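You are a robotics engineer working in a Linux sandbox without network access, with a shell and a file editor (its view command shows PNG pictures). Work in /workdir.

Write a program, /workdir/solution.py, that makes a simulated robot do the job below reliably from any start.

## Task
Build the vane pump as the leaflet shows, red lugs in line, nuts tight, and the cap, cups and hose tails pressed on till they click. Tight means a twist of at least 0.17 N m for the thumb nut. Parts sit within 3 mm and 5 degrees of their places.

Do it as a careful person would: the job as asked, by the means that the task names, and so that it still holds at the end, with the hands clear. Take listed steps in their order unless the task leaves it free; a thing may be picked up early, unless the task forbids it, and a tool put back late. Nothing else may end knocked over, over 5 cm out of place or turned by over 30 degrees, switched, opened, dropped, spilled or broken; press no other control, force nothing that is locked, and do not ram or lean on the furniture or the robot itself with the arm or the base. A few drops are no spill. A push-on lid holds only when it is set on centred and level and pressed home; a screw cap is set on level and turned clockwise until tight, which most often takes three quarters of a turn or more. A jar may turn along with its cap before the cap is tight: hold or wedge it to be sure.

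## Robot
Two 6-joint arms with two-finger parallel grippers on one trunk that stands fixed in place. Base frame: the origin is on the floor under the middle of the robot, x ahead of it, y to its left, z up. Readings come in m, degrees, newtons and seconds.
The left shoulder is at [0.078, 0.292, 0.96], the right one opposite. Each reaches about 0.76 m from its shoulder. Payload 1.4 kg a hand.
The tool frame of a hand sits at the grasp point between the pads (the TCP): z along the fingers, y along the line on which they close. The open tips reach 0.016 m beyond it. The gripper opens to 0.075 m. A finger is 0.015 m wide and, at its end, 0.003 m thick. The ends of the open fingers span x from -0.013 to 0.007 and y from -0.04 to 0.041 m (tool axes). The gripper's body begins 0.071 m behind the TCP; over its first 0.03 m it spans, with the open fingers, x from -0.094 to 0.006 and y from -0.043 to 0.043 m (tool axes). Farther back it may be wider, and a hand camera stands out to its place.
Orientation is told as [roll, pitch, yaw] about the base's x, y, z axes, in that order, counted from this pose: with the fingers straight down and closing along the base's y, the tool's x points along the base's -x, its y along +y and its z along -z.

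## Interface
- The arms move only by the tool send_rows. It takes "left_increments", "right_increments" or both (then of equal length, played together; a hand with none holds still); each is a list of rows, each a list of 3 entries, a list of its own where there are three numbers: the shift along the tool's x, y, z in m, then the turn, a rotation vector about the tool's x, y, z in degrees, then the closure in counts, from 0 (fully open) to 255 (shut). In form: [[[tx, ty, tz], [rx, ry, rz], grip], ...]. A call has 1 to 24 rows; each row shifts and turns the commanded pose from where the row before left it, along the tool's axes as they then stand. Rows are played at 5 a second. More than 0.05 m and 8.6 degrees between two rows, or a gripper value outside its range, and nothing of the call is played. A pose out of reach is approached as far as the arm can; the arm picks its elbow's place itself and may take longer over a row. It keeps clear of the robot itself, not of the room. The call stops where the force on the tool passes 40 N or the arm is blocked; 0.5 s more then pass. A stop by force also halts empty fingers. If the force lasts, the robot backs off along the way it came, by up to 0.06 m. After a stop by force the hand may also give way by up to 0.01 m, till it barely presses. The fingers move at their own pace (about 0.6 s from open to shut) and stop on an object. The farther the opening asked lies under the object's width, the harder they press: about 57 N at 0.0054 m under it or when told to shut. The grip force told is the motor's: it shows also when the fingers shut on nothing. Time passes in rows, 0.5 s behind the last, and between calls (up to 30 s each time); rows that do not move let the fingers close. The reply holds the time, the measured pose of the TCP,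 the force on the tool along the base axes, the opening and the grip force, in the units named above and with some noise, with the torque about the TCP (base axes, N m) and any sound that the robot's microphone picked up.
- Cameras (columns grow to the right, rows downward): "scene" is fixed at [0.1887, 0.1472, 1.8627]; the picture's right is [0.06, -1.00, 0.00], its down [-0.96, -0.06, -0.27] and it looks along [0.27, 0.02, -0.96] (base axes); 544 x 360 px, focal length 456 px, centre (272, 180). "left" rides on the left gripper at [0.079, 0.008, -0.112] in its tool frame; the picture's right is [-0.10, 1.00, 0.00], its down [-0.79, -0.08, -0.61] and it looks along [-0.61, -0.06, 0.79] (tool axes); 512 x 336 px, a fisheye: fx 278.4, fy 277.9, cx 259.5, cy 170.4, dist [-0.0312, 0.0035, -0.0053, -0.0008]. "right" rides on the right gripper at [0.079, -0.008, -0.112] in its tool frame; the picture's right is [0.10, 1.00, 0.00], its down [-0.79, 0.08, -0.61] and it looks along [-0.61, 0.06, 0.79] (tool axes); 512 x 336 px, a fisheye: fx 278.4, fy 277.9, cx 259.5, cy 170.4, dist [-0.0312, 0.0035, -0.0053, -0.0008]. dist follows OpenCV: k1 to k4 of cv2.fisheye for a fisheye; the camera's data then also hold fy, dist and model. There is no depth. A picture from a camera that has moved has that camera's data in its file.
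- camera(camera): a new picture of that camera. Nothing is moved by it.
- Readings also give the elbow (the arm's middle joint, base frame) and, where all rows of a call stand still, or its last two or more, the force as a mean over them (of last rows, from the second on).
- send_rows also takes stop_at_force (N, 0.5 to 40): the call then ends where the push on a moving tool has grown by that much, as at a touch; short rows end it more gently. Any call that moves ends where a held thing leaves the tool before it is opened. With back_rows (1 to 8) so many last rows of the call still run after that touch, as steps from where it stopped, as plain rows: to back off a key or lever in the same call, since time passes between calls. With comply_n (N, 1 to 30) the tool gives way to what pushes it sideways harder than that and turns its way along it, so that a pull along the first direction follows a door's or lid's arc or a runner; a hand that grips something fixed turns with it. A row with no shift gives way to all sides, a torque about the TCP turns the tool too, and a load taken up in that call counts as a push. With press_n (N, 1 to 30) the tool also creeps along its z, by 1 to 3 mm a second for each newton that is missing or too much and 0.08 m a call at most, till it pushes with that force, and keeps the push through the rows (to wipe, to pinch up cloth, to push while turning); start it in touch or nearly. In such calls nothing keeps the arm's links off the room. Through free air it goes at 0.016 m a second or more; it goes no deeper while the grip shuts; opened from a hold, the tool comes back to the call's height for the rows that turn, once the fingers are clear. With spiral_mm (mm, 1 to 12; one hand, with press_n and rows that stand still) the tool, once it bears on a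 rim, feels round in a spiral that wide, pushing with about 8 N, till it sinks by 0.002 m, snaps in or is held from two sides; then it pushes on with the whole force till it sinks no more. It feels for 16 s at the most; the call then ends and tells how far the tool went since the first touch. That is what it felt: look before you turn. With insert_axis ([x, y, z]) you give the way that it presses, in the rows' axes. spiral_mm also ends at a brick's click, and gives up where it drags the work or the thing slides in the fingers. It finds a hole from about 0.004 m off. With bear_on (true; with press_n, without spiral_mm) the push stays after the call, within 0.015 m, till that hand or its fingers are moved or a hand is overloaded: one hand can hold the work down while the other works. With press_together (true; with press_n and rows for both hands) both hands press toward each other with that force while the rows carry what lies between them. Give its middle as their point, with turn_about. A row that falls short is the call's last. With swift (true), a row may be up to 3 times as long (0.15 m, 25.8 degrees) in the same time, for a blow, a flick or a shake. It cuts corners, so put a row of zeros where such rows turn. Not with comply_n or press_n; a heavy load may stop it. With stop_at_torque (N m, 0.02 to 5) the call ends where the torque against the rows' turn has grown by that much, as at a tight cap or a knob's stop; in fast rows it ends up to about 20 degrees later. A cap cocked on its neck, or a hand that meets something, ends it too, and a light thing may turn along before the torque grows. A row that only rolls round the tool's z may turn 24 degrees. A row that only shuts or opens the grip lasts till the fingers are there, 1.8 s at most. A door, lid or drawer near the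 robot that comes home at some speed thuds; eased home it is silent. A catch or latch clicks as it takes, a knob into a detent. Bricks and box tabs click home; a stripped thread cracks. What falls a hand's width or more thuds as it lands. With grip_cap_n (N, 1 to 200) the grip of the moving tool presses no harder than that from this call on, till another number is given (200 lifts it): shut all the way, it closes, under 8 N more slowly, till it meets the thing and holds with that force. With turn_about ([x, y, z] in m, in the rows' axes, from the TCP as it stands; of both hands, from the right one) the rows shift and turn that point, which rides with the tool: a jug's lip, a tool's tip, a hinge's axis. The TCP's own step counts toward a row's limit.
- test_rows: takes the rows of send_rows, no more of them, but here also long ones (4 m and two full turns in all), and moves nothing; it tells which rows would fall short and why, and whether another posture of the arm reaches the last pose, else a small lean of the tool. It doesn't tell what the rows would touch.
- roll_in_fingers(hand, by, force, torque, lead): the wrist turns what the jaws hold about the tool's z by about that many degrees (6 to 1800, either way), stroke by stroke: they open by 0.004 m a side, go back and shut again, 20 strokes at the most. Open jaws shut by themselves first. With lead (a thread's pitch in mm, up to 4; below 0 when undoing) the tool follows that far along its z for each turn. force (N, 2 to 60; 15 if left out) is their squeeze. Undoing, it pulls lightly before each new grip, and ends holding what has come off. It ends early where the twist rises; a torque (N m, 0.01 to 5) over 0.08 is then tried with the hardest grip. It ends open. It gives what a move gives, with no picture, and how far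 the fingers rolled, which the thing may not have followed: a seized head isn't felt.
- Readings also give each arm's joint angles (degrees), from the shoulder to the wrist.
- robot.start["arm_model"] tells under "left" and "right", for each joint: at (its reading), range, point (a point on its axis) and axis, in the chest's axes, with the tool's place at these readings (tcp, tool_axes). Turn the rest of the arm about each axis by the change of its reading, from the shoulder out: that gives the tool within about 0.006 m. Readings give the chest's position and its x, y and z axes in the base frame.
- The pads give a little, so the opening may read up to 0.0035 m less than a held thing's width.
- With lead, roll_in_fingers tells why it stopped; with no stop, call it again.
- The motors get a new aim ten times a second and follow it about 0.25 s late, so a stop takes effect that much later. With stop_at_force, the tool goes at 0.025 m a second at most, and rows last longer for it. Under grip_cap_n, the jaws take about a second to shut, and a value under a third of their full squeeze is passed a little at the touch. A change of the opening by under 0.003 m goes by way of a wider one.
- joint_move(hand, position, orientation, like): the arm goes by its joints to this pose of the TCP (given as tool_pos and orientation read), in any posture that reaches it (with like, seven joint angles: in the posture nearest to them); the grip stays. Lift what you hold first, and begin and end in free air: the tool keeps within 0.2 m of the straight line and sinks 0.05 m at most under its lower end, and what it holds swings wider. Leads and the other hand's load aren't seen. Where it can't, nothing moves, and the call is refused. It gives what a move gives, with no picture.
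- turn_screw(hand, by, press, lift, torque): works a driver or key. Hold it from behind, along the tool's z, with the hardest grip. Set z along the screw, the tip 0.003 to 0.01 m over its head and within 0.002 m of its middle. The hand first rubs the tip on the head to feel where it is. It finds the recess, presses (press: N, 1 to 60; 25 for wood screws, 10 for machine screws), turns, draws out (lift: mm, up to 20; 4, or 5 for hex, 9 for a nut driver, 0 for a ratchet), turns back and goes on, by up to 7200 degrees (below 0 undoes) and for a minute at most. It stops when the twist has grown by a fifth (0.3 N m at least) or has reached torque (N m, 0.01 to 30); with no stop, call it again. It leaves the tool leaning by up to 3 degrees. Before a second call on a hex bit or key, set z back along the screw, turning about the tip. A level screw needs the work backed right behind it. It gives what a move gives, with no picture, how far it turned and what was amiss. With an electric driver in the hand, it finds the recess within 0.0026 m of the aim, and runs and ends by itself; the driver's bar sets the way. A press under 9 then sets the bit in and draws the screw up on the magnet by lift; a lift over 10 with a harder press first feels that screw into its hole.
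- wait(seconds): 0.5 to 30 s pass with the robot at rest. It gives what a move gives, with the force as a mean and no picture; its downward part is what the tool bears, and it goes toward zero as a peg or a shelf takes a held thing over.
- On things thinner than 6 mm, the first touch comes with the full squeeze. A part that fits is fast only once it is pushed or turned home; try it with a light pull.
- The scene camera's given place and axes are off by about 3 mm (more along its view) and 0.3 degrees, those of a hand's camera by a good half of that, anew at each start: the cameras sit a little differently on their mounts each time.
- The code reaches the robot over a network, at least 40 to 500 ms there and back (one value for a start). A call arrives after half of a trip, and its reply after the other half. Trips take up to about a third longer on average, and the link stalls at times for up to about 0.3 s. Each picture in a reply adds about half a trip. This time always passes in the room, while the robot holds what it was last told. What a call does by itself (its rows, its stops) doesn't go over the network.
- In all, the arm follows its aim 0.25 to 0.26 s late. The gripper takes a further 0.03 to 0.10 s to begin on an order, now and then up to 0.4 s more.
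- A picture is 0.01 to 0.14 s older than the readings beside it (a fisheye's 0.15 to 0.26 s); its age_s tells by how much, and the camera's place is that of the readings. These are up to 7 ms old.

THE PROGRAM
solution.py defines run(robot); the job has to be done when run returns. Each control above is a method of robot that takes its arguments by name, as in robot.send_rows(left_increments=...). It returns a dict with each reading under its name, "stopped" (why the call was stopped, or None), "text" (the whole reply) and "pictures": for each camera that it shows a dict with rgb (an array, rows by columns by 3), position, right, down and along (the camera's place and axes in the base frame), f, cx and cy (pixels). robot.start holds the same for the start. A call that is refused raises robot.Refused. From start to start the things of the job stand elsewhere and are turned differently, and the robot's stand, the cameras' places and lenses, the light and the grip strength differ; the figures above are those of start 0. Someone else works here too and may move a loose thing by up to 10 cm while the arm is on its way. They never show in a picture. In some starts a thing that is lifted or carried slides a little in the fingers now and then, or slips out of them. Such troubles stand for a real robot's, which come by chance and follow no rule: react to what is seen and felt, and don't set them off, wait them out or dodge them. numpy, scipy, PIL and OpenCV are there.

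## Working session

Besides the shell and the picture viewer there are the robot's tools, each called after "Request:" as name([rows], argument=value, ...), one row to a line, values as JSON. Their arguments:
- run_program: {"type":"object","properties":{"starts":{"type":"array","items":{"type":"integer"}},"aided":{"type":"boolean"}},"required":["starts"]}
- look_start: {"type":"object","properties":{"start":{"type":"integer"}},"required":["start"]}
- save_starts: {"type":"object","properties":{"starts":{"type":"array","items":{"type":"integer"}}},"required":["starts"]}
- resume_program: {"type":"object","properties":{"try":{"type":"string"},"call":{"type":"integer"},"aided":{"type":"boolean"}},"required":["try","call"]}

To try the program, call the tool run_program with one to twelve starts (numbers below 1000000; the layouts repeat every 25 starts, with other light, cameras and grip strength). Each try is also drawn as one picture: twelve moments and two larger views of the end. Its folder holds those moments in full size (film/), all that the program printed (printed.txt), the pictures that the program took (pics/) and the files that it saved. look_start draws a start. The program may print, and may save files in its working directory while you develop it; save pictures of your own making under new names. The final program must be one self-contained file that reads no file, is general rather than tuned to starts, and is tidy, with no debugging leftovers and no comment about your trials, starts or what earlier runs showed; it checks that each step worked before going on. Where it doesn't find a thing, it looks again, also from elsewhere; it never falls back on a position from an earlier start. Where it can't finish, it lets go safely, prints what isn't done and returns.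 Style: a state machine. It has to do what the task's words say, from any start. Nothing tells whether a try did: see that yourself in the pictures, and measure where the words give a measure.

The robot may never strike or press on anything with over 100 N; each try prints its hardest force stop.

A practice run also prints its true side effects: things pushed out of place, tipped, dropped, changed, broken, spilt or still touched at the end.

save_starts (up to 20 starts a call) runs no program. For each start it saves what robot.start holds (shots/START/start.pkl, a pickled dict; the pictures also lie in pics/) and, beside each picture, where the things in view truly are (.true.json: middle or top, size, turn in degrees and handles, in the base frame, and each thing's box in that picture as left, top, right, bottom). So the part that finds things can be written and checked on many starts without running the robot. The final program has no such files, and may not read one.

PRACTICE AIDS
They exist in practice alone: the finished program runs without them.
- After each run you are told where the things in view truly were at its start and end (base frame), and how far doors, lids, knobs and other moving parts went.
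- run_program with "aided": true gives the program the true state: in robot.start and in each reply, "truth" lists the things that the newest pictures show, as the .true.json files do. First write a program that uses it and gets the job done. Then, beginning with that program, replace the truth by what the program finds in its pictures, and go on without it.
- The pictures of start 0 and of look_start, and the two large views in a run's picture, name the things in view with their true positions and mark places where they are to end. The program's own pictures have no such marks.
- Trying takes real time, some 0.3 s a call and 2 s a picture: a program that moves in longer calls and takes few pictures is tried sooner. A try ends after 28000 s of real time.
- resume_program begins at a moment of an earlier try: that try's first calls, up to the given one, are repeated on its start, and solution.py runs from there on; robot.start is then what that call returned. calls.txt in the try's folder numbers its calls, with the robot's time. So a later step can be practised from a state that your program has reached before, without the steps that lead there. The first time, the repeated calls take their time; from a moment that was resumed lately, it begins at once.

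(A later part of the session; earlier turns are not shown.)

```bash
cd /workdir && cat src/60_hand.py
```

```text
# ---------------------------------------------------------------- a part in the fingers

class Load:
    """A part between an arm's fingers; place is its pose in the tool's frame."""

    def __init__(self, pick):
        """The pads have just closed, and have corrected all of the hand's miss that they can."""
        self.arm, self.kind, self.width, self.makeshift = pick.arm, pick.thing.kind, pick.width, pick.makeshift
        miss = inverse(self.arm.pose) @ pick.tool
        left = pose(miss[:3, 3] * [1, 0, 1], from_rotvec(to_rotvec(miss[:3, :3]) * [0, 1, 0]))
        self.place = self.first_place = left @ inverse(pick.tool) @ pick.thing.pose

    @property
    def pose(self):
        return self.arm.pose @ self.place

    @property
    def firm(self):
        return -3.5 < self.arm.width - self.width < 2.8 and self.arm.squeeze > 5

    @property
    def slide(self):
        """How many mm it has moved between the pads."""
        return math.dist(carry(self.place @ inverse(self.first_place), PAD), PAD) / MM

    def tool_for(self, T):
        return T @ inverse(self.place)

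    def bear(self):
        self.arm.weight, self.arm.load_point = self.kind.weight, carry(self.place, self.kind.middle)

    def let_go(self, relief):
        """Opens the fingers as wide as is useful and as there is room for."""
        arm, arm.weight = self.arm, 0.0
        arm.ease()
        openings = opening_for(self.width, np.array([2.5, 4, 5.5, 7]))
        depths = [relief.depths(arm.pose[None], hand_points(arm.side, opening))[1, 0] for opening in openings]
        arm.open_to(max(opening for opening, depth in zip(openings, depths) if depth <= max(depths[0] + 0.5, 0)))

    def measure(self, picture, *behind):
        """Sees how the part lies in the fingers, also if it has slid or swung there; behind is a known shape and its pose."""
        picture = picture.without_edges(*behind) if behind else picture
        expected, pivot, axes = picture.tool @ self.place, carry(picture.tool, PAD), picture.tool[:3, :3]
        yaw, shape = 2 if self.kind.period else 0.5, self.kind.shape
        fit = Fit(picture, shape, expected, spread([0.5, 0.8, yaw], [1, 0.4, 1], axes), pivot)
        guesses = [shifted(picture.tool @ self.first_place, -UP * slide * MM) for slide in range(0, 16, 3)]
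        guesses += [turned_about(expected, from_rotvec(axes[:, 1] * math.radians(angle)), pivot)
                    for angle in (-45, -30, -15, 15, 30, 45) if fit.support < 0.55 and fit.seen > 45]
        slid = max((Fit(picture, shape, guess, spread([0.7, 4, yaw], [1.5, 0.4, 1.5], axes), pivot, reach=6) for guess in guesses),
                   key=lambda each: each.support * min(each.seen, 12))
        dbg("   held", *(f"{f.support:.2f}/{f.seen:.0f} {np.kron(np.eye(2), axes.T) @ twist_between(expected, f.pose, pivot)}" for f in (fit, slid)))
        if slid.support > max(fit.support + 0.12, 0.45):
            fit = slid
        self.place = inverse(picture.tool) @ fit.pose


# ---------------------------------------------------------------- working a part into its seat

class Touch:
    """Moves the hand in touch with a part on the pump.

    Its poses are told from the one that it has with the part seated: mm along three axes of which the last points up,
    then degrees of tilt, yaw and roll about the pivot."""

    def __init__(self, arm, seated, pivot, ahead):
        self.arm, self.seated, self.pivot = arm, seated, pivot
        self.axes = np.stack([ahead, np.cross(UP, ahead), UP], 1)

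    def tool(self, x, y, z, tilt=0.0, yaw=0.0, roll=0.0):
        R = from_rotvec(self.axes @ np.radians([roll, tilt, 0])) @ turn("z", yaw)
        return shifted(turned_about(self.seated, R, self.pivot), self.axes @ [x, y, z] * MM)

    @property
    def now(self):
        twist = twist_between(self.seated, self.arm.pose, self.pivot)
        return np.r_[twist[3:] @ self.axes, (twist[:3] @ self.axes)[[1, 2, 0]]]

    def check(self):
        if self.arm.stopped:
            raise Interrupted(self.arm.stopped)

    def follow(self, poses, down=0.0, ahead=0.0, across=0.0, point=None):
        """Goes through these poses, pushing the part with so many newtons in all of them or in each."""
        forces = np.stack(np.broadcast_arrays(ahead, across, np.negative(down), np.zeros(len(poses)))[:3], 1) @ self.axes.T
        lever = (self.pivot if point is None else point) - self.seated[:3, 3]
        self.arm.reach([self.arm.joints_for(self.tool(*each)) for each in poses], 0, pushes=np.c_[np.cross(lever, forces), forces])
        self.check()

    def feel_from(self, height, lowest=-4):
        """Comes down from this height till the hand bears on something; whether that was over the lowest height."""
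        self.arm.settle(self.tool(0, 0, height), 1.8)
        while (z := self.now[2]) > lowest:
            self.follow([(0, 0, z - step) for step in (2, 4, 6, 7.5, 9, 7)], [0] * 5 + [2])
            if self.now[2] > z - 7:
                break
        return self.now[2] > lowest

    def press(self, forces, rock, twist=0, stir=0.0):
        """Presses ever harder till the part clicks, rocking and twisting by so many degrees; stir is the sideways share."""
        round_about = np.array([(0, 0), (1, 0), (0, 1), (-1, 0), (0, -1), (0, 0)])
        for newtons in forces:
            if self.arm.clicked:
                break
            x, y, z = self.now[:3]
            self.follow([(x, y, z, rock * tilt, twist * roll, rock * roll) for tilt, roll in round_about],
                        newtons, *(stir * newtons * round_about.T))
            dbg("   press", newtons, self.now, self.arm.force, self.arm.clicked)
        x, y, z = self.now[:3]
        self.follow([(x, y, z + 1)] * 3, [5, 3, 1.5])


class Insertion(Touch):
    """Guides a held part into its seat by feel; the first of its axes points to the part's low side."""

    TOUCH = 3.0

    def __init__(self, load, seat, goal, pivot, low):
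        super().__init__(load.arm, load.tool_for(goal), pivot, low)
        self.load, self.seat, self.goal = load, seat, goal
        self.sense, self.early = 1 if seat.peg else -1, 0.0

    @classmethod
    def easiest(cls, load, seat, pump, goal, relief, rank=0):
        """The way in that leaves the hand most room; the low side had best face the arm."""
        arm, ways = load.arm, []
        facing = 180 - SIGN[arm.side] * arm.joints_for(load.tool_for(goal))[0]
        lows = [heading(pump[:, 0]) + low for low in seat.lows] if seat.lows else facing + np.arange(0, 360, 45)
        for low, pivot in zip(lows, itertools.cycle(seat.pivots)):
            way = cls(load, seat, goal, carry(pump, [*np.multiply(pivot, MM), seat.place[2, 3]]), flat(low))
            tools = np.array([way.tool(x, 0, seat.mouths[0], seat.tilt) for x in (-4, 4)])
            cost = tool_costs(arm, relief, tools, round(arm.width), rise=12)[0].max()
            ways.append((min(cost, 99) + abs(wrap(low - facing)) / 120, way))
        ways.sort(key=lambda entry: entry[0])
        dbg("   way", [f"{c:.1f}@{wrap(heading(w.axes[:, 0]) - facing):.0f}" for c, w in ways[:3]], arm.joints.round())
        return ways[rank % 2 * (ways[1][0] < ways[0][0] + 4)][1]

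    @property
    def height(self):
        """Of the part over its seat, in mm, going by where it was felt to meet the mouth."""
        return self.now[2] - self.early

    def check(self):
        super().check()
        if not self.load.firm:
            raise Interrupted("the part has left the fingers")

    def land(self, x, y, z, free):
        """Sets the tilted part down at this place; in free air, the hand first corrects its miss."""
        tilt, start = self.seat.tilt, self.now
        if free and start[2] > z + 14 and math.hypot(*start[:2]) > 4:
            self.arm.settle(self.tool(0, 0, start[2]), 3.5, 2)
        rows = [(*start[:2], height) for height in np.arange(start[2] + 7, z + 11, 7)]
        rows += [(x, y, height) for height in np.arange(z + 20, start[2] - 2, 8)[::-1]]
        rows += [(x, y, z + 12, tilt / 2), (x, y, z + 10, tilt), (x, y, z + 7, tilt), (x, y, z + 5, tilt)]
        if free:
            self.arm.reach([self.arm.joints_for(self.tool(*row)) for row in rows], 2)
            dbg("     hover", self.now[:3] - rows[-1][:3])
            if np.linalg.norm((self.now[:3] - rows[-1][:3]) * [1, 1, 0.6]) > 1.6:
                self.arm.settle(self.tool(*rows[-1]), 1.8, 2)
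            rows = []
        rows += [(x, y, z + height, tilt) for height in (3, 1.5, 0, -1.2, -2.2, -1)]
        self.follow(rows, [0] * (len(rows) - 1) + [0.8 * self.TOUCH])

    def enter(self, mouth, aside):
        """Lands the tilted part short of the mouth, drags it till its low edge catches, and stands it up."""
        tilt, (dx, y), drag = self.seat.tilt, aside, self.sense * self.seat.drag * self.TOUCH
        near, far = self.sense * (dx - self.seat.short), self.sense * (dx + min(self.seat.short, 3))
        dip = 4 * math.sin(math.radians(tilt))
        self.land(near, y, mouth + self.early + dip, mouth == self.seat.mouths[0])
        landed = self.now
        self.early = max(landed[2] - dip - mouth, -2.0)
        level = mouth + self.early + dip
        self.follow([(x, y, level, tilt) for x in np.linspace(near, far, 6)[1:]], self.TOUCH, drag * np.array([0.5, 0.8, 1, 1, 1]))
        if self.now[2] > level - 1.5 and self.sense * self.now[0] < dx + 1:
            dbg("     lags", self.now[:3] - [0, 0, mouth])
            self.follow([(far, y, level, tilt)] * 4, self.TOUCH, drag * np.array([1.2, 1.4, 1.6, 1.6]))
        caught = self.now
        if math.hypot(caught[0] - far, caught[1] - y) < 8:
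            x, y, z = (far + caught[0]) / 2, (y + caught[1]) / 2, min(level - dip, caught[2])
            self.follow([(x * share, y, z, tilt * share) for share in (0.66, 0.33, 0)] + [(0, y, z - 1), (0, y, z - 2)],
                        self.TOUCH, drag * np.array([0.8, 0.6, 0.4, 0, 0]))
        dbg("   try", aside, landed[:3] - [0, 0, mouth], caught[:3] - [0, 0, mouth], self.now - [0, 0, mouth, 0, 0, 0])
        return math.hypot(*self.now[:2]) < 7 and self.height < mouth - 2.5

    def sink(self, height, slack, tries=4):
        """Lowers the part to this height, rocking and turning it ever more where it sticks."""
        stuck, yaw, phases = 0, 0.0, np.arange(1, 9) * math.pi / 4
        while self.height > height + (slack if stuck else 1.5) and not self.arm.clicked:
            if stuck == tries:
                return False
            x, y, z = self.now[:3]
            rock, twist = 1 + 0.7 * stuck, self.seat.twist * (min(1 + 0.5 * stuck, 2) if stuck else 0.3)
            depths = np.maximum(z - np.arange(1, 9) * (0.5 if stuck else 1.5), height + self.early - 1)
            rows = [(x, y, depth, rock * math.cos(a) * (a < 6), yaw + twist * math.sin(a), rock * math.sin(a))
                    for depth, a in zip(depths, phases)]
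            side = 1.5 * max(stuck - 1, 0) * (phases < 6)
            self.follow(rows, np.minimum(np.arange(1, 9), 4) + 1.5 * stuck, side * np.cos(2 * phases), side * np.sin(2 * phases), self.goal[:3, 3])
            dbg("   sink", self.now, "h %.1f" % self.height, self.arm.force)
            stuck, yaw = (stuck + 1, yaw) if self.now[2] > z - 1.5 else (0, self.now[4])
        return True

    def start_thread(self):
        """Turns a nut that sits on the tip of its stud; whether it then stays there under a light pull."""
        x, y, z = self.now[:3]
        if math.hypot(x, y) > 7 or self.height < self.seat.mouths[0] - 7:
            return False
        self.follow([(x, y, z, 0, -yaw) for yaw in range(6, 61, 6)], 3)
        x, y, z, _, yaw, _ = self.now
        self.follow([(x, y, z + 2, 0, yaw)] * 3, [-2, -5, -5])
        dbg("   started", np.array([x, y, z - self.seat.mouths[0]]), "pull", self.now[:3] - [x, y, z], self.arm.force)
        return self.seat.mouths[0] - 7.5 < z - self.early and self.now[2] < z + 5.5

    def work_in(self, lift):
        """Whether the part could be brought as far down as the fingers can follow, which is lift mm over its seat."""
        seat = self.seat
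        lift += 4 * (seat.peg and lift > 10)
        for mouth, below in zip(seat.mouths, [mouth + 6 for mouth in seat.mouths[1:]] + [lift]):
            for aside in ((0, 0), (-2, 0), (0, 2.5), (0, -2.5)):
                inside = self.arm.clicked or self.enter(mouth, aside)
                if seat.hold == "thread":
                    inside = self.start_thread()
                elif not inside and len(seat.pivots) > 1:
                    inside = self.sink(mouth - 8, 0, 2)
                if inside or math.hypot(*self.now[:2]) > 8:
                    break
            if not inside:
                return False
            if seat.hold != "thread" and not self.sink(below, min(6.0 if lift > 5 or seat.hold else 3.0, (mouth - below) / 2)):
                return False
        return True

    def withdraw(self):
        x, y, z, _, yaw, _ = self.now
        self.follow([(x, y, height, 0, yaw) for height in np.arange(z, self.seat.hover + self.early, 4)] or [self.now])


def fingertip_hold(arms, relief, kind, T):
    """The arm and the tool's pose that best bear with the fingertips on a part at pose T."""
    top = carry(T, UP * kind.shoulder * MM)
    slants = list(itertools.product(range(-180, 180, 15), (12, 20, 30, 40)))
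    tools = np.array([pose(top, hand_axes(yaw, lean)) @ at(-PAD_SIDE, 0, -PAD_END) for yaw, lean in slants])
    costs = np.array([tool_costs(arm, relief, shifted(tools, 3 * MM * UP), kind.spread_to_push)[0] for arm in arms])
    k, best = np.unravel_index(costs.argmin(), costs.shape)
    dbg("   fingertips", arms[k].side, slants[best], "%.1f" % costs.min())
    if np.isinf(costs.min()):
        raise Interrupted("there is no room for the hand over the seat")
    return arms[k], tools[best]


class Tow(Touch):
    """Draws a part that no hand can grip toward an arm, with the closed fingertips hooked over an upper edge."""

    LENGTH = 60

    def __init__(self, thing, *touch):
        super().__init__(*touch)
        self.thing = thing

    @classmethod
    def easiest(cls, arms, bench, things):
        """The best tow of one of these parts, or None. Rolled on its side, the hand can lean more and reach farther."""
        relief, options = bench.relief(), []
        slants = np.array(list(itertools.product((0, -15, 15), range(20, 76, 5), (0, -90, 90))))
        for thing, arm in itertools.product(things, arms):
            others, points = bench.relief(thing), carry(thing.pose, thing.kind.points)
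            crest, facing = points[points[:, 2] > points[:, 2].max() - 0.5 * MM], heading(thing.middle - arm_axis(arm.side))
            for rank, beyond in enumerate({RING: [-76], PLATE: [-25]}.get(thing.kind, [5, -5])):
                top = crest.mean(0) + flat(facing) * (((crest - crest.mean(0)) @ flat(facing)).max() + beyond * MM)
                tools = np.array([pose(top, hand_axes(facing + aside, lean) @ turn("z", roll))
                                  @ at(*flat(-roll)[:2] * [-PAD_SIDE, -3], -PAD_END) for aside, lean, roll in slants])
                costs = tool_costs(arm, relief, shifted(tools, 3 * MM * UP), 0, rise=20, roll=90)[0] + slants[:, 1] / 15
                for aside in (0, -20, 20, -40, 40):
                    way = np.outer(np.linspace(0, cls.LENGTH, 7), -flat(facing + aside) * MM)
                    totals = costs + np.max([tool_costs(arm, others, shifted(tools, step - 4 * MM * UP), 0, rise=20, roll=90)[0]
                                             for step in way[2::2]], 0)
                    crowded = others.depths(shifted([thing.pose] * len(way), way + 3 * MM * UP), thing.kind.points).max(1) > 0
                    if not crowded[0] and np.isfinite(totals.min()):
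                        tow = cls(thing, arm, tools[totals.argmin()], top, -flat(facing + aside))
                        options.append((totals.min() + crowded.sum() + abs(aside) / 30 + 3 * rank, tow))
        dbg("   tows", *("%.1f" % each[0] for each in options))
        return min(options, key=lambda option: option[0], default=(0, None))[1]

    def pull(self, middle):
        """middle is where the part has been seen last."""
        step = (middle - self.thing.middle) * [1, 1, 0]
        self.seated, self.pivot = shifted(self.seated, step), self.pivot + step
        if self.feel_from(8, -10):
            (x, y, z), down = self.now[:3], 2.5 + self.thing.kind.weight
            dbg("   landed", self.now, self.arm.joints.round())
            self.follow([(x + way, y, z) for way in np.linspace(0, self.LENGTH, 22)], down, 0.7 * down)
            dbg("   pulled", self.now, self.arm.force)
            self.arm.ease()


class Spanner:
    """Runs a nut down its stud and tightens it, in strokes of the whole hand about the stud."""

    SEATED, TIGHT = 0.15, 0.3

    def __init__(self, arm, relief, foot, height):
        """foot is where the nut's foot will lie once it is tight, and height how many mm it has yet to go."""
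        self.arm, self.foot, self.turned = arm, foot, (6 - height) * 360
        yaws, options = np.arange(-150, 151, 5), []
        for lean in range(0, 56, 5):
            self.lean = lean
            costs = tool_costs(arm, relief, np.array([self.tool(yaw, 2) for yaw in yaws]), 30, rise=8)[0]
            options += [(costs[first:first + count].max() / 3.5 + 30 / count, lean, yaws[first], yaws[first + count - 1])
                        for count in range(7, 30, 2) for first in range(len(yaws) - count)]
        self.cost, self.lean, self.last, self.first = min(options)

    @property
    def height(self):
        return max(6.0 - self.turned / 360, 0.0)

    @property
    def middle(self):
        return (self.first + self.last) / 2

    @property
    def yaw(self):
        return heading(np.cross(self.arm.pose[:3, 1], UP))

    def tool(self, yaw, height):
        return pose(self.foot + UP * (19 + height) * MM, hand_axes(yaw, self.lean)) @ pose(-PAD)

    def arc(self, start, end, pace):
        """Joint angles for a swing from one yaw to another, by so many degrees a row."""
        yaws = np.linspace(start, end, math.ceil(abs(end - start) / pace) + 1)
        return [self.arm.joints_for(self.tool(yaw, self.height)) for yaw in yaws]

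    def stroke(self, start, end, squeeze, pace, **options):
        """Grips the nut at one yaw and turns it toward another; tells the torque that it met."""
        arm, tool = self.arm, self.tool(start, self.height)
        arm.reach(self.arc(self.yaw, start, 8), 2, grip_for(30), grip_first=True)
        opened = arm.miss(tool)  # dbg
        if np.linalg.norm(arm.miss(tool) * [1, 1, 0.6]) > 2.5:
            arm.anchor()
            arm.settle(tool, 3.0, 2)
        if math.hypot(*arm.miss(tool)[:2]) > 6 or abs(self.yaw - start) > 6:
            dbg("   caught", arm.miss(tool), self.yaw - start)
            self.first -= 20
            if self.first < self.last + 20:
                raise Interrupted("the open fingers catch on something beside the nut")
            return 0.0
        arm.reach(self.arc(start, end, pace)[1:], 1, 255, np.zeros(6), grip_first=True, grip_cap_n=squeeze, **options)
        torque = (arm.torque + np.cross(arm.pose[:3, 3] - self.foot, arm.force))[2]
        *drawn, risen = arm.miss(self.tool(self.yaw, self.height))
        dbg("   stroke %.0f..%.0f" % (start, end), opened, arm.miss(self.tool(self.yaw, self.height)), "lag %.1f tq %.2f" % (self.yaw - end, torque), arm.force, "w %.1f %.0f" % (arm.width, arm.squeeze), "turned %.0f" % self.turned)
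        if abs(arm.width - 21.3) > 2.5 and not arm.stopped:
            raise Interrupted("the nut is not between the fingers")
        if abs(risen) < 3:
            self.foot = self.foot + unit(np.r_[drawn, 0]) * np.clip(math.hypot(*drawn) - 3, 0, 4) / 2 * MM
        elif abs(risen) > 6 and self.first > self.last + 45:
            self.last += 15
        self.turned += start - self.yaw
        return self.SEATED if arm.stopped else torque

    def tighten(self):
        """Whether the nut ends tight; the fingers end open."""
        torques = []
        if abs(self.arm.width - 33) > 8:
            self.arm.open_to(30)
        yaw = np.clip(self.yaw, self.last, self.first)
        if self.arm.miss(self.tool(yaw, self.height))[2] > 20:
            self.arm.settle(self.tool(yaw, self.height + 20), 3.0)
        self.arm.move(self.tool(yaw, self.height), 15, rest=0)
        while self.turned < 3200 and len(torques) < 12 and not self.is_tight(torques):
            if torques and torques[-1] >= self.SEATED:
                torques.append(self.stroke(self.middle + 8, self.middle - 8, 48, 4))
            else:
                options = {"stop_at_torque": self.SEATED} if self.turned > 1500 else {}
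                if self.stroke(self.first, self.last, 32, 8, **options) >= self.SEATED and self.turned > 1200:
                    torques.append(self.SEATED)
        self.arm.ease()
        self.arm.open_to(32)
        return self.is_tight(torques)

    def is_tight(self, torques):
        return max(torques, default=0) > self.TIGHT or sum(torque > 0.8 * self.TIGHT for torque in torques) > 2
```

Request:
run_program(starts=[101,116,123,104,100,102,103,105,106,107,108,109])

```text
start 101: the program ran to its end; ended at 1688 s after 841 calls; force stops 0; side effects: none; picture: runs/051_start101/film.png
truly, at the start (base frame, m): slotted rotor middle [0.558, 0.374, 0.755], turned 88.0 degrees; cylinder ring middle [0.593, 0.244, 0.755], turned 16.0 degrees; end plate middle [0.8, 0.329, 0.75], turned 80.0 degrees; carbon vane middle [0.44, 0.425, 0.763], turned -19.0 degrees; carbon vane middle [0.429, 0.394, 0.763], turned -19.0 degrees; carbon vane middle [0.419, 0.364, 0.763], turned -19.0 degrees; carbon vane middle [0.408, 0.334, 0.763], turned -19.0 degrees; ball bearing middle [0.555, -0.12, 0.744], turned -76.0 degrees; felt filter middle [0.391, 0.062, 0.753], turned 162.0 degrees; felt filter middle [0.586, -0.205, 0.753], turned -99.0 degrees; thumb nut middle [0.387, -0.236, 0.752], turned 112.0 degrees; thumb nut middle [0.395, 0.12, 0.752], turned -80.0 degrees; thumb nut middle [0.392, -0.308, 0.752], turned 162.0 degrees; blue hose tail middle [0.559, -0.352, 0.761], turned 70.0 degrees; red hose tail middle [0.447, 0.084, 0.761], turned 15.0 degrees; bearing cap middle [0.363, -0.009, 0.757], turned 7.0 degrees
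truly, at the end (base frame, m): cylinder ring middle [0.547, 0.046, 0.807], turned -90.0 degrees; end plate middle [0.547, 0.046, 0.832], turned -90.0 degrees; thumb nut middle [0.53, 0.081, 0.842], turned 137.0 degrees; thumb nut middle [0.592, 0.045, 0.842], turned -75.0 degrees; thumb nut middle [0.53, 0.009, 0.842], turned -165.0 degrees; blue hose tail middle [0.513, 0.133, 0.768], turned 101.0 degrees; red hose tail middle [0.513, -0.043, 0.768], turned 0.0 degrees; bearing cap middle [0.546, 0.046, 0.848], turned 7.0 degrees; filter cup middle [0.565, 0.133, 0.785], turned -40.0 degrees; filter cup middle [0.565, -0.043, 0.785], turned -85.0 degrees; vane rack middle [0.423, 0.38, 0.748], turned -109.0 degrees; knurled nut middle [0.447, 0.545, 0.75], turned -90.0 degrees; parts board middle [0.467, -0.21, 0.753], turned -90.0 degrees; knurled nut middle [0.512, 0.545, 0.75], turned -90.0 degrees; spacer collar middle [0.447, 0.61, 0.747], turned -44.0 degrees; spacer collar middle [0.512, 0.61, 0.747], turned 25.0 degrees
fitted 20 calls 841 real 4092

start 116: the program ran to its end; ended at 677 s after 289 calls; force stops 1, the hardest at 40 N; side effects: none; picture: runs/051_start116/film.png
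truly, at the start (base frame, m): slotted rotor middle [0.418, 0.094, 0.755], turned 154.0 degrees; cylinder ring middle [0.588, 0.167, 0.755], turned -9.0 degrees; end plate middle [0.577, 0.32, 0.75], turned 25.0 degrees; carbon vane middle [0.353, 0.279, 0.763], turned 16.0 degrees; carbon vane middle [0.362, 0.248, 0.763], turned 16.0 degrees; carbon vane middle [0.371, 0.217, 0.763], turned 16.0 degrees; carbon vane middle [0.379, 0.186, 0.763], turned 16.0 degrees; dowel pin middle [0.562, -0.215, 0.754], turned -157.0 degrees; ball bearing middle [0.677, -0.396, 0.744], turned -91.0 degrees; felt filter middle [0.343, -0.374, 0.753], turned 165.0 degrees; felt filter middle [0.778, -0.425, 0.753], turned -128.0 degrees; thumb nut middle [0.387, -0.292, 0.752], turned -78.0 degrees; thumb nut middle [0.401, -0.053, 0.752], turned 120.0 degrees; thumb nut middle [0.425, -0.243, 0.769], turned -112.0 degrees; blue hose tail middle [0.423, -0.131, 0.761], turned -59.0 degrees; red hose tail middle [0.58, -0.26, 0.761], turned -87.0 degrees
truly, at the end (base frame, m): slotted rotor middle [0.418, 0.094, 0.755], turned 154.0 degrees; cylinder ring middle [0.588, 0.167, 0.755], turned -9.0 degrees; end plate middle [0.577, 0.32, 0.75], turned 25.0 degrees; carbon vane middle [0.353, 0.279, 0.763], turned 16.0 degrees; carbon vane middle [0.362, 0.248, 0.763], turned 16.0 degrees; carbon vane middle [0.371, 0.217, 0.763], turned 16.0 degrees; carbon vane middle [0.379, 0.186, 0.763], turned 16.0 degrees; dowel pin middle [0.639, -0.059, 0.744], turned 167.0 degrees; dowel pin middle [0.571, -0.019, 0.794], turned -128.0 degrees; ball bearing middle [0.677, -0.396, 0.744], turned -91.0 degrees; felt filter middle [0.343, -0.374, 0.753], turned 165.0 degrees; felt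 filter middle [0.778, -0.425, 0.753], turned -128.0 degrees; thumb nut middle [0.387, -0.292, 0.752], turned -78.0 degrees; thumb nut middle [0.401, -0.053, 0.752], turned 120.0 degrees; thumb nut middle [0.425, -0.243, 0.769], turned -112.0 degrees; blue hose tail middle [0.423, -0.131, 0.761], turned -59.0 degrees
fitted 1 calls 289 real 1344

start 123: the program ran to its end; ended at 1836 s after 768 calls; force stops 0; side effects: none; picture: runs/051_start123/film.png
truly, at the start (base frame, m): slotted rotor middle [0.319, 0.173, 0.755], turned -5.0 degrees; cylinder ring middle [0.504, 0.204, 0.755], turned 86.0 degrees; end plate middle [0.662, 0.345, 0.75], turned -47.0 degrees; carbon vane middle [0.507, 0.4, 0.763], turned -38.0 degrees; carbon vane middle [0.487, 0.375, 0.763], turned -38.0 degrees; carbon vane middle [0.467, 0.35, 0.763], turned -38.0 degrees; carbon vane middle [0.448, 0.325, 0.763], turned -38.0 degrees; dowel pin middle [0.365, 0.078, 0.754], turned -177.0 degrees; dowel pin middle [0.517, -0.315, 0.754], turned 128.0 degrees; ball bearing middle [0.306, -0.064, 0.744], turned -156.0 degrees; felt filter middle [0.606, -0.452, 0.753], turned 23.0 degrees; felt filter middle [0.302, -0.118, 0.753], turned -171.0 degrees; thumb nut middle [0.475, -0.168, 0.752], turned 172.0 degrees; thumb nut middle [0.393, -0.108, 0.752], turned 0.0 degrees; thumb nut middle [0.437, -0.417, 0.752], turned 80.0 degrees; blue hose tail middle [0.379, -0.028, 0.761], turned -96.0 degrees
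truly, at the end (base frame, m): cylinder ring middle [0.497, -0.004, 0.807], turned -90.0 degrees; end plate middle [0.497, -0.005, 0.832], turned -90.0 degrees; thumb nut middle [0.48, 0.031, 0.842], turned -168.0 degrees; thumb nut middle [0.48, -0.041, 0.842], turned -99.0 degrees; thumb nut middle [0.542, -0.005, 0.842], turned 118.0 degrees; blue hose tail middle [0.463, 0.083, 0.768], turned -95.0 degrees; red hose tail middle [0.463, -0.093, 0.768], turned -114.0 degrees; bearing cap middle [0.497, -0.005, 0.848], turned 15.0 degrees; filter cup middle [0.515, 0.083, 0.785], turned 103.0 degrees; filter cup middle [0.515, -0.093, 0.785], turned -61.0 degrees; parts board middle [0.417, -0.26, 0.753], turned -90.0 degrees; vane rack middle [0.478, 0.363, 0.748], turned -128.0 degrees; knurled nut middle [0.462, 0.495, 0.75], turned -90.0 degrees; spacer collar middle [0.462, 0.56, 0.747], turned 25.0 degrees; guide roller middle [0.532, 0.495, 0.76], turned -90.0 degrees; spacer collar middle [0.397, 0.68, 0.747], turned -90.0 degrees
fitted 20 calls 768 real 4393

start 104: the program ran to its end; ended at 2181 s after 1048 calls; force stops 0; side effects: none; picture: runs/051_start104/film.png
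truly, at the start (base frame, m): slotted rotor middle [0.355, 0.185, 0.755], turned -174.0 degrees; cylinder ring middle [0.639, 0.183, 0.755], turned -111.0 degrees; end plate middle [0.668, 0.337, 0.75], turned 171.0 degrees; carbon vane middle [0.466, 0.271, 0.763], turned 17.0 degrees; carbon vane middle [0.475, 0.241, 0.763], turned 17.0 degrees; carbon vane middle [0.485, 0.21, 0.763], turned 17.0 degrees; carbon vane middle [0.494, 0.18, 0.763], turned 17.0 degrees; dowel pin middle [0.429, -0.139, 0.754], turned 84.0 degrees; ball bearing middle [0.35, -0.341, 0.744], turned 58.0 degrees; felt filter middle [0.62, -0.394, 0.753], turned -137.0 degrees; felt filter middle [0.703, -0.12, 0.753], turned -61.0 degrees; thumb nut middle [0.365, -0.273, 0.752], turned -146.0 degrees; thumb nut middle [0.402, -0.186, 0.752], turned -33.0 degrees; thumb nut middle [0.705, -0.347, 0.752], turned 47.0 degrees; blue hose tail middle [0.498, -0.474, 0.75], turned 5.0 degrees; red hose tail middle [0.455, -0.461, 0.761], turned -93.0 degrees
truly, at the end (base frame, m): cylinder ring middle [0.547, -0.055, 0.807], turned -90.0 degrees; end plate middle [0.547, -0.055, 0.832], turned -90.0 degrees; thumb nut middle [0.53, -0.019, 0.842], turned -136.0 degrees; thumb nut middle [0.592, -0.055, 0.842], turned -28.0 degrees; thumb nut middle [0.53, -0.091, 0.842], turned 54.0 degrees; blue hose tail middle [0.513, 0.033, 0.768], turned -174.0 degrees; red hose tail middle [0.513, -0.143, 0.768], turned -18.0 degrees; bearing cap middle [0.547, -0.055, 0.848], turned -142.0 degrees; filter cup middle [0.565, -0.143, 0.785], turned 12.0 degrees; filter cup middle [0.565, 0.033, 0.785], turned 146.0 degrees; knurled nut middle [0.447, 0.445, 0.75], turned -90.0 degrees; parts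 board middle [0.49, -0.328, 0.753], turned -85.0 degrees; spacer collar middle [0.447, 0.51, 0.747], turned -44.0 degrees; knurled nut middle [0.512, 0.445, 0.75], turned -90.0 degrees; vane rack middle [0.48, 0.226, 0.748], turned -73.0 degrees; spacer collar middle [0.447, 0.57, 0.747], turned -67.0 degrees
fitted 20 calls 1048 real 4987

start 100: the program ran to its end; ended at 1612 s after 783 calls; force stops 0; side effects: none; picture: runs/051_start100/film.png
truly, at the start (base frame, m): slotted rotor middle [0.38, 0.406, 0.755], turned 87.0 degrees; cylinder ring middle [0.573, 0.311, 0.755], turned 90.0 degrees; end plate middle [0.614, 0.49, 0.75], turned 84.0 degrees; carbon vane middle [0.509, 0.499, 0.763], turned -24.0 degrees; carbon vane middle [0.496, 0.47, 0.763], turned -24.0 degrees; carbon vane middle [0.483, 0.44, 0.763], turned -24.0 degrees; carbon vane middle [0.471, 0.411, 0.763], turned -24.0 degrees; dowel pin middle [0.328, -0.127, 0.754], turned 2.0 degrees; ball bearing middle [0.696, -0.121, 0.744], turned -163.0 degrees; felt filter middle [0.398, 0.053, 0.753], turned -117.0 degrees; felt filter middle [0.691, -0.173, 0.753], turned -151.0 degrees; thumb nut middle [0.525, -0.23, 0.751], turned -92.0 degrees; thumb nut middle [0.557, -0.158, 0.752], turned -34.0 degrees; thumb nut middle [0.473, -0.068, 0.769], turned 138.0 degrees; blue hose tail middle [0.453, 0.116, 0.761], turned -90.0 degrees; red hose tail middle [0.724, -0.227, 0.761], turned 147.0 degrees
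truly, at the end (base frame, m): cylinder ring middle [0.548, 0.095, 0.807], turned -90.0 degrees; end plate middle [0.547, 0.096, 0.832], turned -90.0 degrees; thumb nut middle [0.53, 0.059, 0.842], turned -65.0 degrees; thumb nut middle [0.53, 0.131, 0.842], turned -2.0 degrees; thumb nut middle [0.592, 0.095, 0.842], turned 131.0 degrees; blue hose tail middle [0.513, 0.183, 0.768], turned -89.0 degrees; red hose tail middle [0.513, 0.007, 0.768], turned 177.0 degrees; bearing cap middle [0.547, 0.096, 0.848], turned 159.0 degrees; filter cup middle [0.565, 0.007, 0.785], turned -154.0 degrees; filter cup middle [0.565, 0.183, 0.785], turned -165.0 degrees; vane rack middle [0.491, 0.456, 0.748], turned -114.0 degrees; knurled nut middle [0.447, 0.595, 0.75], turned -90.0 degrees; parts board middle [0.467, -0.16, 0.753], turned -90.0 degrees; knurled nut middle [0.512, 0.595, 0.75], turned -90.0 degrees
fitted 20 calls 783 real 3990

start 102: the program ran to its end; ended at 1694 s after 865 calls; force stops 0; side effects: none; picture: runs/051_start102/film.png
truly, at the start (base frame, m): slotted rotor middle [0.634, 0.195, 0.755], turned -83.0 degrees; cylinder ring middle [0.516, 0.326, 0.755], turned -175.0 degrees; end plate middle [0.564, 0.467, 0.75], turned -79.0 degrees; carbon vane middle [0.388, 0.489, 0.763], turned -14.0 degrees; carbon vane middle [0.38, 0.458, 0.763], turned -14.0 degrees; carbon vane middle [0.372, 0.427, 0.763], turned -14.0 degrees; carbon vane middle [0.364, 0.396, 0.763], turned -14.0 degrees; dowel pin middle [0.382, -0.007, 0.754], turned 8.0 degrees; dowel pin middle [0.406, -0.305, 0.754], turned -16.0 degrees; ball bearing middle [0.611, -0.064, 0.744], turned -150.0 degrees; felt filter middle [0.587,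 -0.18, 0.753], turned 151.0 degrees; felt filter middle [0.732, -0.244, 0.753], turned 49.0 degrees; thumb nut middle [0.357, 0.163, 0.752], turned -148.0 degrees; thumb nut middle [0.48, -0.253, 0.769], turned -61.0 degrees; thumb nut middle [0.314, 0.058, 0.752], turned -17.0 degrees; blue hose tail middle [0.629, 0.002, 0.761], turned -5.0 degrees
truly, at the end (base frame, m): cylinder ring middle [0.497, 0.095, 0.807], turned -90.0 degrees; end plate middle [0.497, 0.095, 0.832], turned -90.0 degrees; thumb nut middle [0.542, 0.095, 0.842], turned -142.0 degrees; thumb nut middle [0.48, 0.059, 0.842], turned -14.0 degrees; thumb nut middle [0.48, 0.131, 0.842], turned -14.0 degrees; blue hose tail middle [0.463, 0.183, 0.768], turned -19.0 degrees; red hose tail middle [0.463, 0.007, 0.768], turned 41.0 degrees; bearing cap middle [0.496, 0.095, 0.848], turned -74.0 degrees; filter cup middle [0.515, 0.007, 0.785], turned 22.0 degrees; filter cup middle [0.515, 0.183, 0.785], turned 87.0 degrees; vane rack middle [0.376, 0.442, 0.748], turned -105.0 degrees; knurled nut middle [0.397, 0.595, 0.75], turned -90.0 degrees; parts board middle [0.444, -0.164, 0.753], turned -78.0 degrees; knurled nut middle [0.462, 0.595, 0.75], turned -90.0 degrees; spacer collar middle [0.397, 0.66, 0.747], turned -44.0 degrees; guide roller middle [0.532, 0.595, 0.76], turned -90.0 degrees
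fitted 20 calls 865 real 4141

start 103: the program ran to its end; ended at 1612 s after 781 calls; force stops 0; side effects: none; picture: runs/051_start103/film.png
truly, at the start (base frame, m): slotted rotor middle [0.571, -0.071, 0.755], turned -118.0 degrees; cylinder ring middle [0.461, 0.159, 0.755], turned -113.0 degrees; end plate middle [0.485, 0.337, 0.75], turned -75.0 degrees; carbon vane middle [0.319, 0.227, 0.763], turned -18.0 degrees; carbon vane middle [0.309, 0.196, 0.763], turned -18.0 degrees; carbon vane middle [0.299, 0.166, 0.763], turned -18.0 degrees; carbon vane middle [0.289, 0.136, 0.763], turned -18.0 degrees; dowel pin middle [0.431, -0.425, 0.754], turned -153.0 degrees; dowel pin middle [0.362, -0.064, 0.754], turned 48.0 degrees; ball bearing middle [0.292, 0.025, 0.744], turned 28.0 degrees; felt filter middle [0.325, -0.076, 0.753], turned -150.0 degrees; felt filter middle [0.567, -0.254, 0.753], turned 122.0 degrees; thumb nut middle [0.341, -0.156, 0.752], turned 29.0 degrees; thumb nut middle [0.378, -0.393, 0.769], turned 154.0 degrees; thumb nut middle [0.45, -0.216, 0.752], turned -42.0 degrees; blue hose tail middle [0.529, -0.354, 0.761], turned -152.0 degrees
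truly, at the end (base frame, m): cylinder ring middle [0.447, -0.054, 0.807], turned -90.0 degrees; end plate middle [0.447, -0.054, 0.832], turned -90.0 degrees; felt filter middle [0.464, 0.033, 0.785], turned -124.0 degrees; thumb nut middle [0.43, -0.091, 0.842], turned 46.0 degrees; thumb nut middle [0.492, -0.055, 0.842], turned -175.0 degrees; thumb nut middle [0.43, -0.019, 0.842], turned -33.0 degrees; blue hose tail middle [0.413, 0.033, 0.768], turned -61.0 degrees; red hose tail middle [0.413, -0.143, 0.768], turned 32.0 degrees; bearing cap middle [0.447, -0.054, 0.848], turned -26.0 degrees; filter cup middle [0.465, 0.033, 0.785], turned 148.0 degrees; filter cup middle [0.465, -0.143, 0.785], turned -171.0 degrees; parts board middle [0.362, -0.32, 0.753], turned -90.0 degrees; knurled nut middle [0.347, 0.445, 0.75], turned -90.0 degrees; knurled nut middle [0.412, 0.445, 0.75], turned -90.0 degrees; vane rack middle [0.303, 0.181, 0.748], turned -108.0 degrees; guide roller middle [0.482, 0.445, 0.76], turned -90.0 degrees
fitted 20 calls 781 real 3796

start 105: the program ran to its end; ended at 1774 s after 752 calls; force stops 0; side effects: none; picture: runs/051_start105/film.png
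truly, at the start (base frame, m): slotted rotor middle [0.299, 0.064, 0.755], turned -105.0 degrees; cylinder ring middle [0.491, 0.142, 0.755], turned -99.0 degrees; end plate middle [0.595, 0.335, 0.75], turned -143.0 degrees; carbon vane middle [0.343, 0.32, 0.763], turned -22.0 degrees; carbon vane middle [0.331, 0.29, 0.763], turned -22.0 degrees; carbon vane middle [0.319, 0.26, 0.763], turned -22.0 degrees; carbon vane middle [0.307, 0.231, 0.763], turned -22.0 degrees; dowel pin middle [0.538, -0.015, 0.754], turned 62.0 degrees; dowel pin middle [0.567, -0.038, 0.754], turned -122.0 degrees; ball bearing middle [0.271, -0.083, 0.744], turned -142.0 degrees; felt filter middle [0.703, -0.307, 0.753], turned -127.0 degrees; felt filter middle [0.463, -0.256, 0.753], turned 45.0 degrees; thumb nut middle [0.443, -0.453, 0.752], turned -176.0 degrees; thumb nut middle [0.587, -0.166, 0.752], turned 61.0 degrees; thumb nut middle [0.375, -0.379, 0.769], turned 37.0 degrees; blue hose tail middle [0.597, -0.25, 0.761], turned 99.0 degrees
truly, at the end (base frame, m): cylinder ring middle [0.447, -0.055, 0.807], turned -90.0 degrees; end plate middle [0.447, -0.055, 0.832], turned -90.0 degrees; ball bearing middle [0.447, -0.055, 0.841], turned -172.0 degrees; thumb nut middle [0.43, -0.019, 0.842], turned -112.0 degrees; thumb nut middle [0.43, -0.091, 0.842], turned 85.0 degrees; thumb nut middle [0.492, -0.055, 0.842], turned 63.0 degrees; blue hose tail middle [0.413, 0.033, 0.768], turned 72.0 degrees; red hose tail middle [0.413, -0.143, 0.768], turned 129.0 degrees; bearing cap middle [0.447, -0.055, 0.848], turned 101.0 degrees; filter cup middle [0.465, 0.033, 0.785], turned 13.0 degrees; filter cup middle [0.465, -0.143, 0.785], turned 112.0 degrees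; vane rack middle [0.325, 0.275, 0.748], turned -112.0 degrees; parts board middle [0.365, -0.303, 0.753], turned -78.0 degrees; guide roller middle [0.482, 0.445, 0.76], turned -90.0 degrees; spacer collar middle [0.347, 0.57, 0.747], turned -67.0 degrees; spacer collar middle [0.412, 0.57, 0.747], turned 2.0 degrees
fitted 20 calls 752 real 4145

start 106: the program ran to its end; ended at 1756 s after 814 calls; force stops 0; side effects: none; picture: runs/051_start106/film.png
truly, at the start (base frame, m): slotted rotor middle [0.573, 0.425, 0.755], turned 15.0 degrees; cylinder ring middle [0.598, 0.294, 0.755], turned -99.0 degrees; end plate middle [0.339, 0.367, 0.75], turned -29.0 degrees; carbon vane middle [0.454, 0.419, 0.763], turned -6.0 degrees; carbon vane middle [0.451, 0.387, 0.763], turned -6.0 degrees; carbon vane middle [0.448, 0.355, 0.763], turned -6.0 degrees; carbon vane middle [0.445, 0.323, 0.763], turned -6.0 degrees; dowel pin middle [0.384, -0.015, 0.754], turned -88.0 degrees; dowel pin middle [0.429, -0.066, 0.754], turned 88.0 degrees; ball bearing middle [0.715, -0.25, 0.744], turned 84.0 degrees; felt filter middle [0.437, 0.079, 0.753], turned -46.0 degrees; felt filter middle [0.346, -0.33, 0.753], turned 43.0 degrees; thumb nut middle [0.358, -0.162, 0.752], turned 130.0 degrees; thumb nut middle [0.367, -0.256, 0.752], turned -41.0 degrees; thumb nut middle [0.465, -0.36, 0.752], turned -170.0 degrees; blue hose tail middle [0.654, -0.064, 0.761], turned -161.0 degrees
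truly, at the end (base frame, m): cylinder ring middle [0.547, 0.045, 0.807], turned -90.0 degrees; end plate middle [0.547, 0.045, 0.832], turned -90.0 degrees; thumb nut middle [0.53, 0.081, 0.842], turned 139.0 degrees; thumb nut middle [0.53, 0.009, 0.842], turned -3.0 degrees; thumb nut middle [0.592, 0.045, 0.842], turned -134.0 degrees; blue hose tail middle [0.513, 0.133, 0.768], turned -147.0 degrees; red hose tail middle [0.513, -0.043, 0.768], turned -165.0 degrees; bearing cap middle [0.546, 0.045, 0.848], turned 86.0 degrees; filter cup middle [0.565, 0.133, 0.785], turned 91.0 degrees; filter cup middle [0.565, -0.043, 0.785], turned -166.0 degrees; vane rack middle [0.449, 0.37, 0.748], turned -96.0 degrees; knurled nut middle [0.447, 0.545, 0.75], turned -90.0 degrees; parts board middle [0.467, -0.21, 0.753], turned -90.0 degrees; knurled nut middle [0.512, 0.545, 0.75], turned -90.0 degrees; spacer collar middle [0.447, 0.61, 0.747], turned -44.0 degrees; spacer collar middle [0.512, 0.61, 0.747], turned 25.0 degrees
fitted 20 calls 814 real 4297

start 107: the program ran to its end; ended at 1732 s after 815 calls; force stops 0; side effects: none; picture: runs/051_start107/film.png
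truly, at the start (base frame, m): slotted rotor middle [0.413, 0.169, 0.755], turned 88.0 degrees; cylinder ring middle [0.573, 0.182, 0.755], turned 89.0 degrees; end plate middle [0.517, 0.352, 0.75], turned 126.0 degrees; carbon vane middle [0.389, 0.35, 0.763], turned -22.0 degrees; carbon vane middle [0.377, 0.32, 0.763], turned -22.0 degrees; carbon vane middle [0.365, 0.291, 0.763], turned -22.0 degrees; carbon vane middle [0.353, 0.261, 0.763], turned -22.0 degrees; dowel pin middle [0.516, -0.278, 0.754], turned 31.0 degrees; ball bearing middle [0.613, -0.144, 0.744], turned 7.0 degrees; felt filter middle [0.355, -0.118, 0.753], turned -31.0 degrees; felt filter middle [0.657, -0.374, 0.753], turned -53.0 degrees; thumb nut middle [0.381, -0.033, 0.752], turned -33.0 degrees; thumb nut middle [0.354, 0.066, 0.752], turned 95.0 degrees; thumb nut middle [0.442, -0.211, 0.769], turned -167.0 degrees; blue hose tail middle [0.706, -0.331, 0.761], turned 69.0 degrees; red hose tail middle [0.401, -0.424, 0.761], turned 0.0 degrees
truly, at the end (base frame, m): cylinder ring middle [0.498, -0.005, 0.807], turned -90.0 degrees; end plate middle [0.497, -0.004, 0.832], turned -90.0 degrees; thumb nut middle [0.48, 0.031, 0.842], turned -31.0 degrees; thumb nut middle [0.48, -0.041, 0.842], turned 76.0 degrees; thumb nut middle [0.542, -0.005, 0.842], turned -162.0 degrees; blue hose tail middle [0.463, 0.083, 0.768], turned 69.0 degrees; red hose tail middle [0.463, -0.093, 0.768], turned 64.0 degrees; bearing cap middle [0.497, -0.004, 0.848], turned -106.0 degrees; filter cup middle [0.515, -0.093, 0.785], turned 111.0 degrees; filter cup middle [0.515, 0.083, 0.785], turned -147.0 degrees; vane rack middle [0.373, 0.306, 0.748], turned -112.0 degrees; parts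 board middle [0.417, -0.26, 0.753], turned -90.0 degrees; guide roller middle [0.532, 0.495, 0.76], turned -90.0 degrees; spacer collar middle [0.462, 0.62, 0.747], turned 2.0 degrees; guide roller middle [0.592, 0.495, 0.76], turned -90.0 degrees
fitted 20 calls 815 real 4198

start 108: the program ran to its end; ended at 1671 s after 737 calls; force stops 0; side effects: none; picture: runs/051_start108/film.png
truly, at the start (base frame, m): slotted rotor middle [0.29, 0.149, 0.755], turned -122.0 degrees; cylinder ring middle [0.506, 0.204, 0.755], turned 42.0 degrees; end plate middle [0.534, 0.39, 0.75], turned 58.0 degrees; carbon vane middle [0.314, 0.379, 0.763], turned 19.0 degrees; carbon vane middle [0.324, 0.349, 0.763], turned 19.0 degrees; carbon vane middle [0.335, 0.319, 0.763], turned 19.0 degrees; carbon vane middle [0.346, 0.288, 0.763], turned 19.0 degrees; dowel pin middle [0.615, 0.005, 0.754], turned -174.0 degrees; dowel pin middle [0.669, -0.3, 0.754], turned -12.0 degrees; ball bearing middle [0.28, -0.211, 0.744], turned 62.0 degrees; felt filter middle [0.338, 0.023, 0.753], turned 67.0 degrees; felt filter middle [0.595, -0.118, 0.753], turned 33.0 degrees; thumb nut middle [0.545, 0.089, 0.752], turned -124.0 degrees; thumb nut middle [0.429, -0.227, 0.752], turned -114.0 degrees; thumb nut middle [0.548, -0.313, 0.752], turned 117.0 degrees; blue hose tail middle [0.599, -0.252, 0.761], turned 88.0 degrees
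truly, at the end (base frame, m): cylinder ring middle [0.447, -0.004, 0.807], turned -90.0 degrees; end plate middle [0.447, -0.005, 0.832], turned -91.0 degrees; felt filter middle [0.464, 0.083, 0.785], turned 81.0 degrees; thumb nut middle [0.492, -0.005, 0.842], turned -146.0 degrees; thumb nut middle [0.43, -0.041, 0.842], turned -64.0 degrees; thumb nut middle [0.43, 0.031, 0.842], turned 164.0 degrees; blue hose tail middle [0.413, 0.083, 0.768], turned 59.0 degrees; red hose tail middle [0.413, -0.093, 0.768], turned -153.0 degrees; bearing cap middle [0.447, -0.005, 0.848], turned -178.0 degrees; filter cup middle [0.465, -0.093, 0.785], turned 176.0 degrees; filter cup middle [0.465, 0.083, 0.785], turned 18.0 degrees; vane rack middle [0.331, 0.331, 0.748], turned -71.0 degrees; knurled nut middle [0.347, 0.495, 0.75], turned -90.0 degrees; parts board middle [0.367, -0.26, 0.753], turned -90.0 degrees; knurled nut middle [0.412, 0.495, 0.75], turned -90.0 degrees; guide roller middle [0.482, 0.495, 0.76], turned -90.0 degrees
fitted 20 calls 737 real 3968

start 109: the program ran to its end; ended at 1623 s after 781 calls; force stops 0; side effects: none; picture: runs/051_start109/film.png
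truly, at the start (base frame, m): slotted rotor middle [0.282, 0.24, 0.755], turned 1.0 degrees; cylinder ring middle [0.609, 0.381, 0.755], turned -126.0 degrees; end plate middle [0.251, 0.387, 0.75], turned 167.0 degrees; carbon vane middle [0.496, 0.424, 0.763], turned -9.0 degrees; carbon vane middle [0.49, 0.392, 0.763], turned -9.0 degrees; carbon vane middle [0.485, 0.36, 0.763], turned -9.0 degrees; carbon vane middle [0.48, 0.329, 0.763], turned -9.0 degrees; dowel pin middle [0.277, -0.307, 0.754], turned -72.0 degrees; dowel pin middle [0.482, -0.25, 0.754], turned 40.0 degrees; ball bearing middle [0.291, 0.03, 0.744], turned -56.0 degrees; felt filter middle [0.249, -0.074, 0.753], turned 69.0 degrees; felt filter middle [0.562, -0.128, 0.753], turned -25.0 degrees; thumb nut middle [0.349, 0.064, 0.752], turned -39.0 degrees; thumb nut middle [0.612, -0.138, 0.752], turned 75.0 degrees; thumb nut middle [0.593, -0.229, 0.752], turned 145.0 degrees; blue hose tail middle [0.599, -0.337, 0.761], turned -89.0 degrees
truly, at the end (base frame, m): cylinder ring middle [0.447, 0.045, 0.807], turned -90.0 degrees; end plate middle [0.448, 0.045, 0.832], turned -89.0 degrees; thumb nut middle [0.492, 0.045, 0.842], turned -40.0 degrees; thumb nut middle [0.43, 0.081, 0.842], turned 88.0 degrees; thumb nut middle [0.43, 0.009, 0.842], turned 147.0 degrees; blue hose tail middle [0.413, 0.133, 0.768], turned -74.0 degrees; red hose tail middle [0.413, -0.043, 0.768], turned -76.0 degrees; bearing cap middle [0.447, 0.045, 0.848], turned 171.0 degrees; filter cup middle [0.465, 0.133, 0.785], turned -30.0 degrees; filter cup middle [0.465, -0.043, 0.785], turned 84.0 degrees; knurled nut middle [0.347, 0.545, 0.75], turned -90.0 degrees; parts board middle [0.367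, -0.21, 0.753], turned -90.0 degrees; vane rack middle [0.487, 0.376, 0.748], turned -100.0 degrees; knurled nut middle [0.412, 0.545, 0.75], turned -90.0 degrees; spacer collar middle [0.347, 0.61, 0.747], turned -44.0 degrees; guide roller middle [0.482, 0.545, 0.76], turned -90.0 degrees
fitted 20 calls 781 real 3976
```

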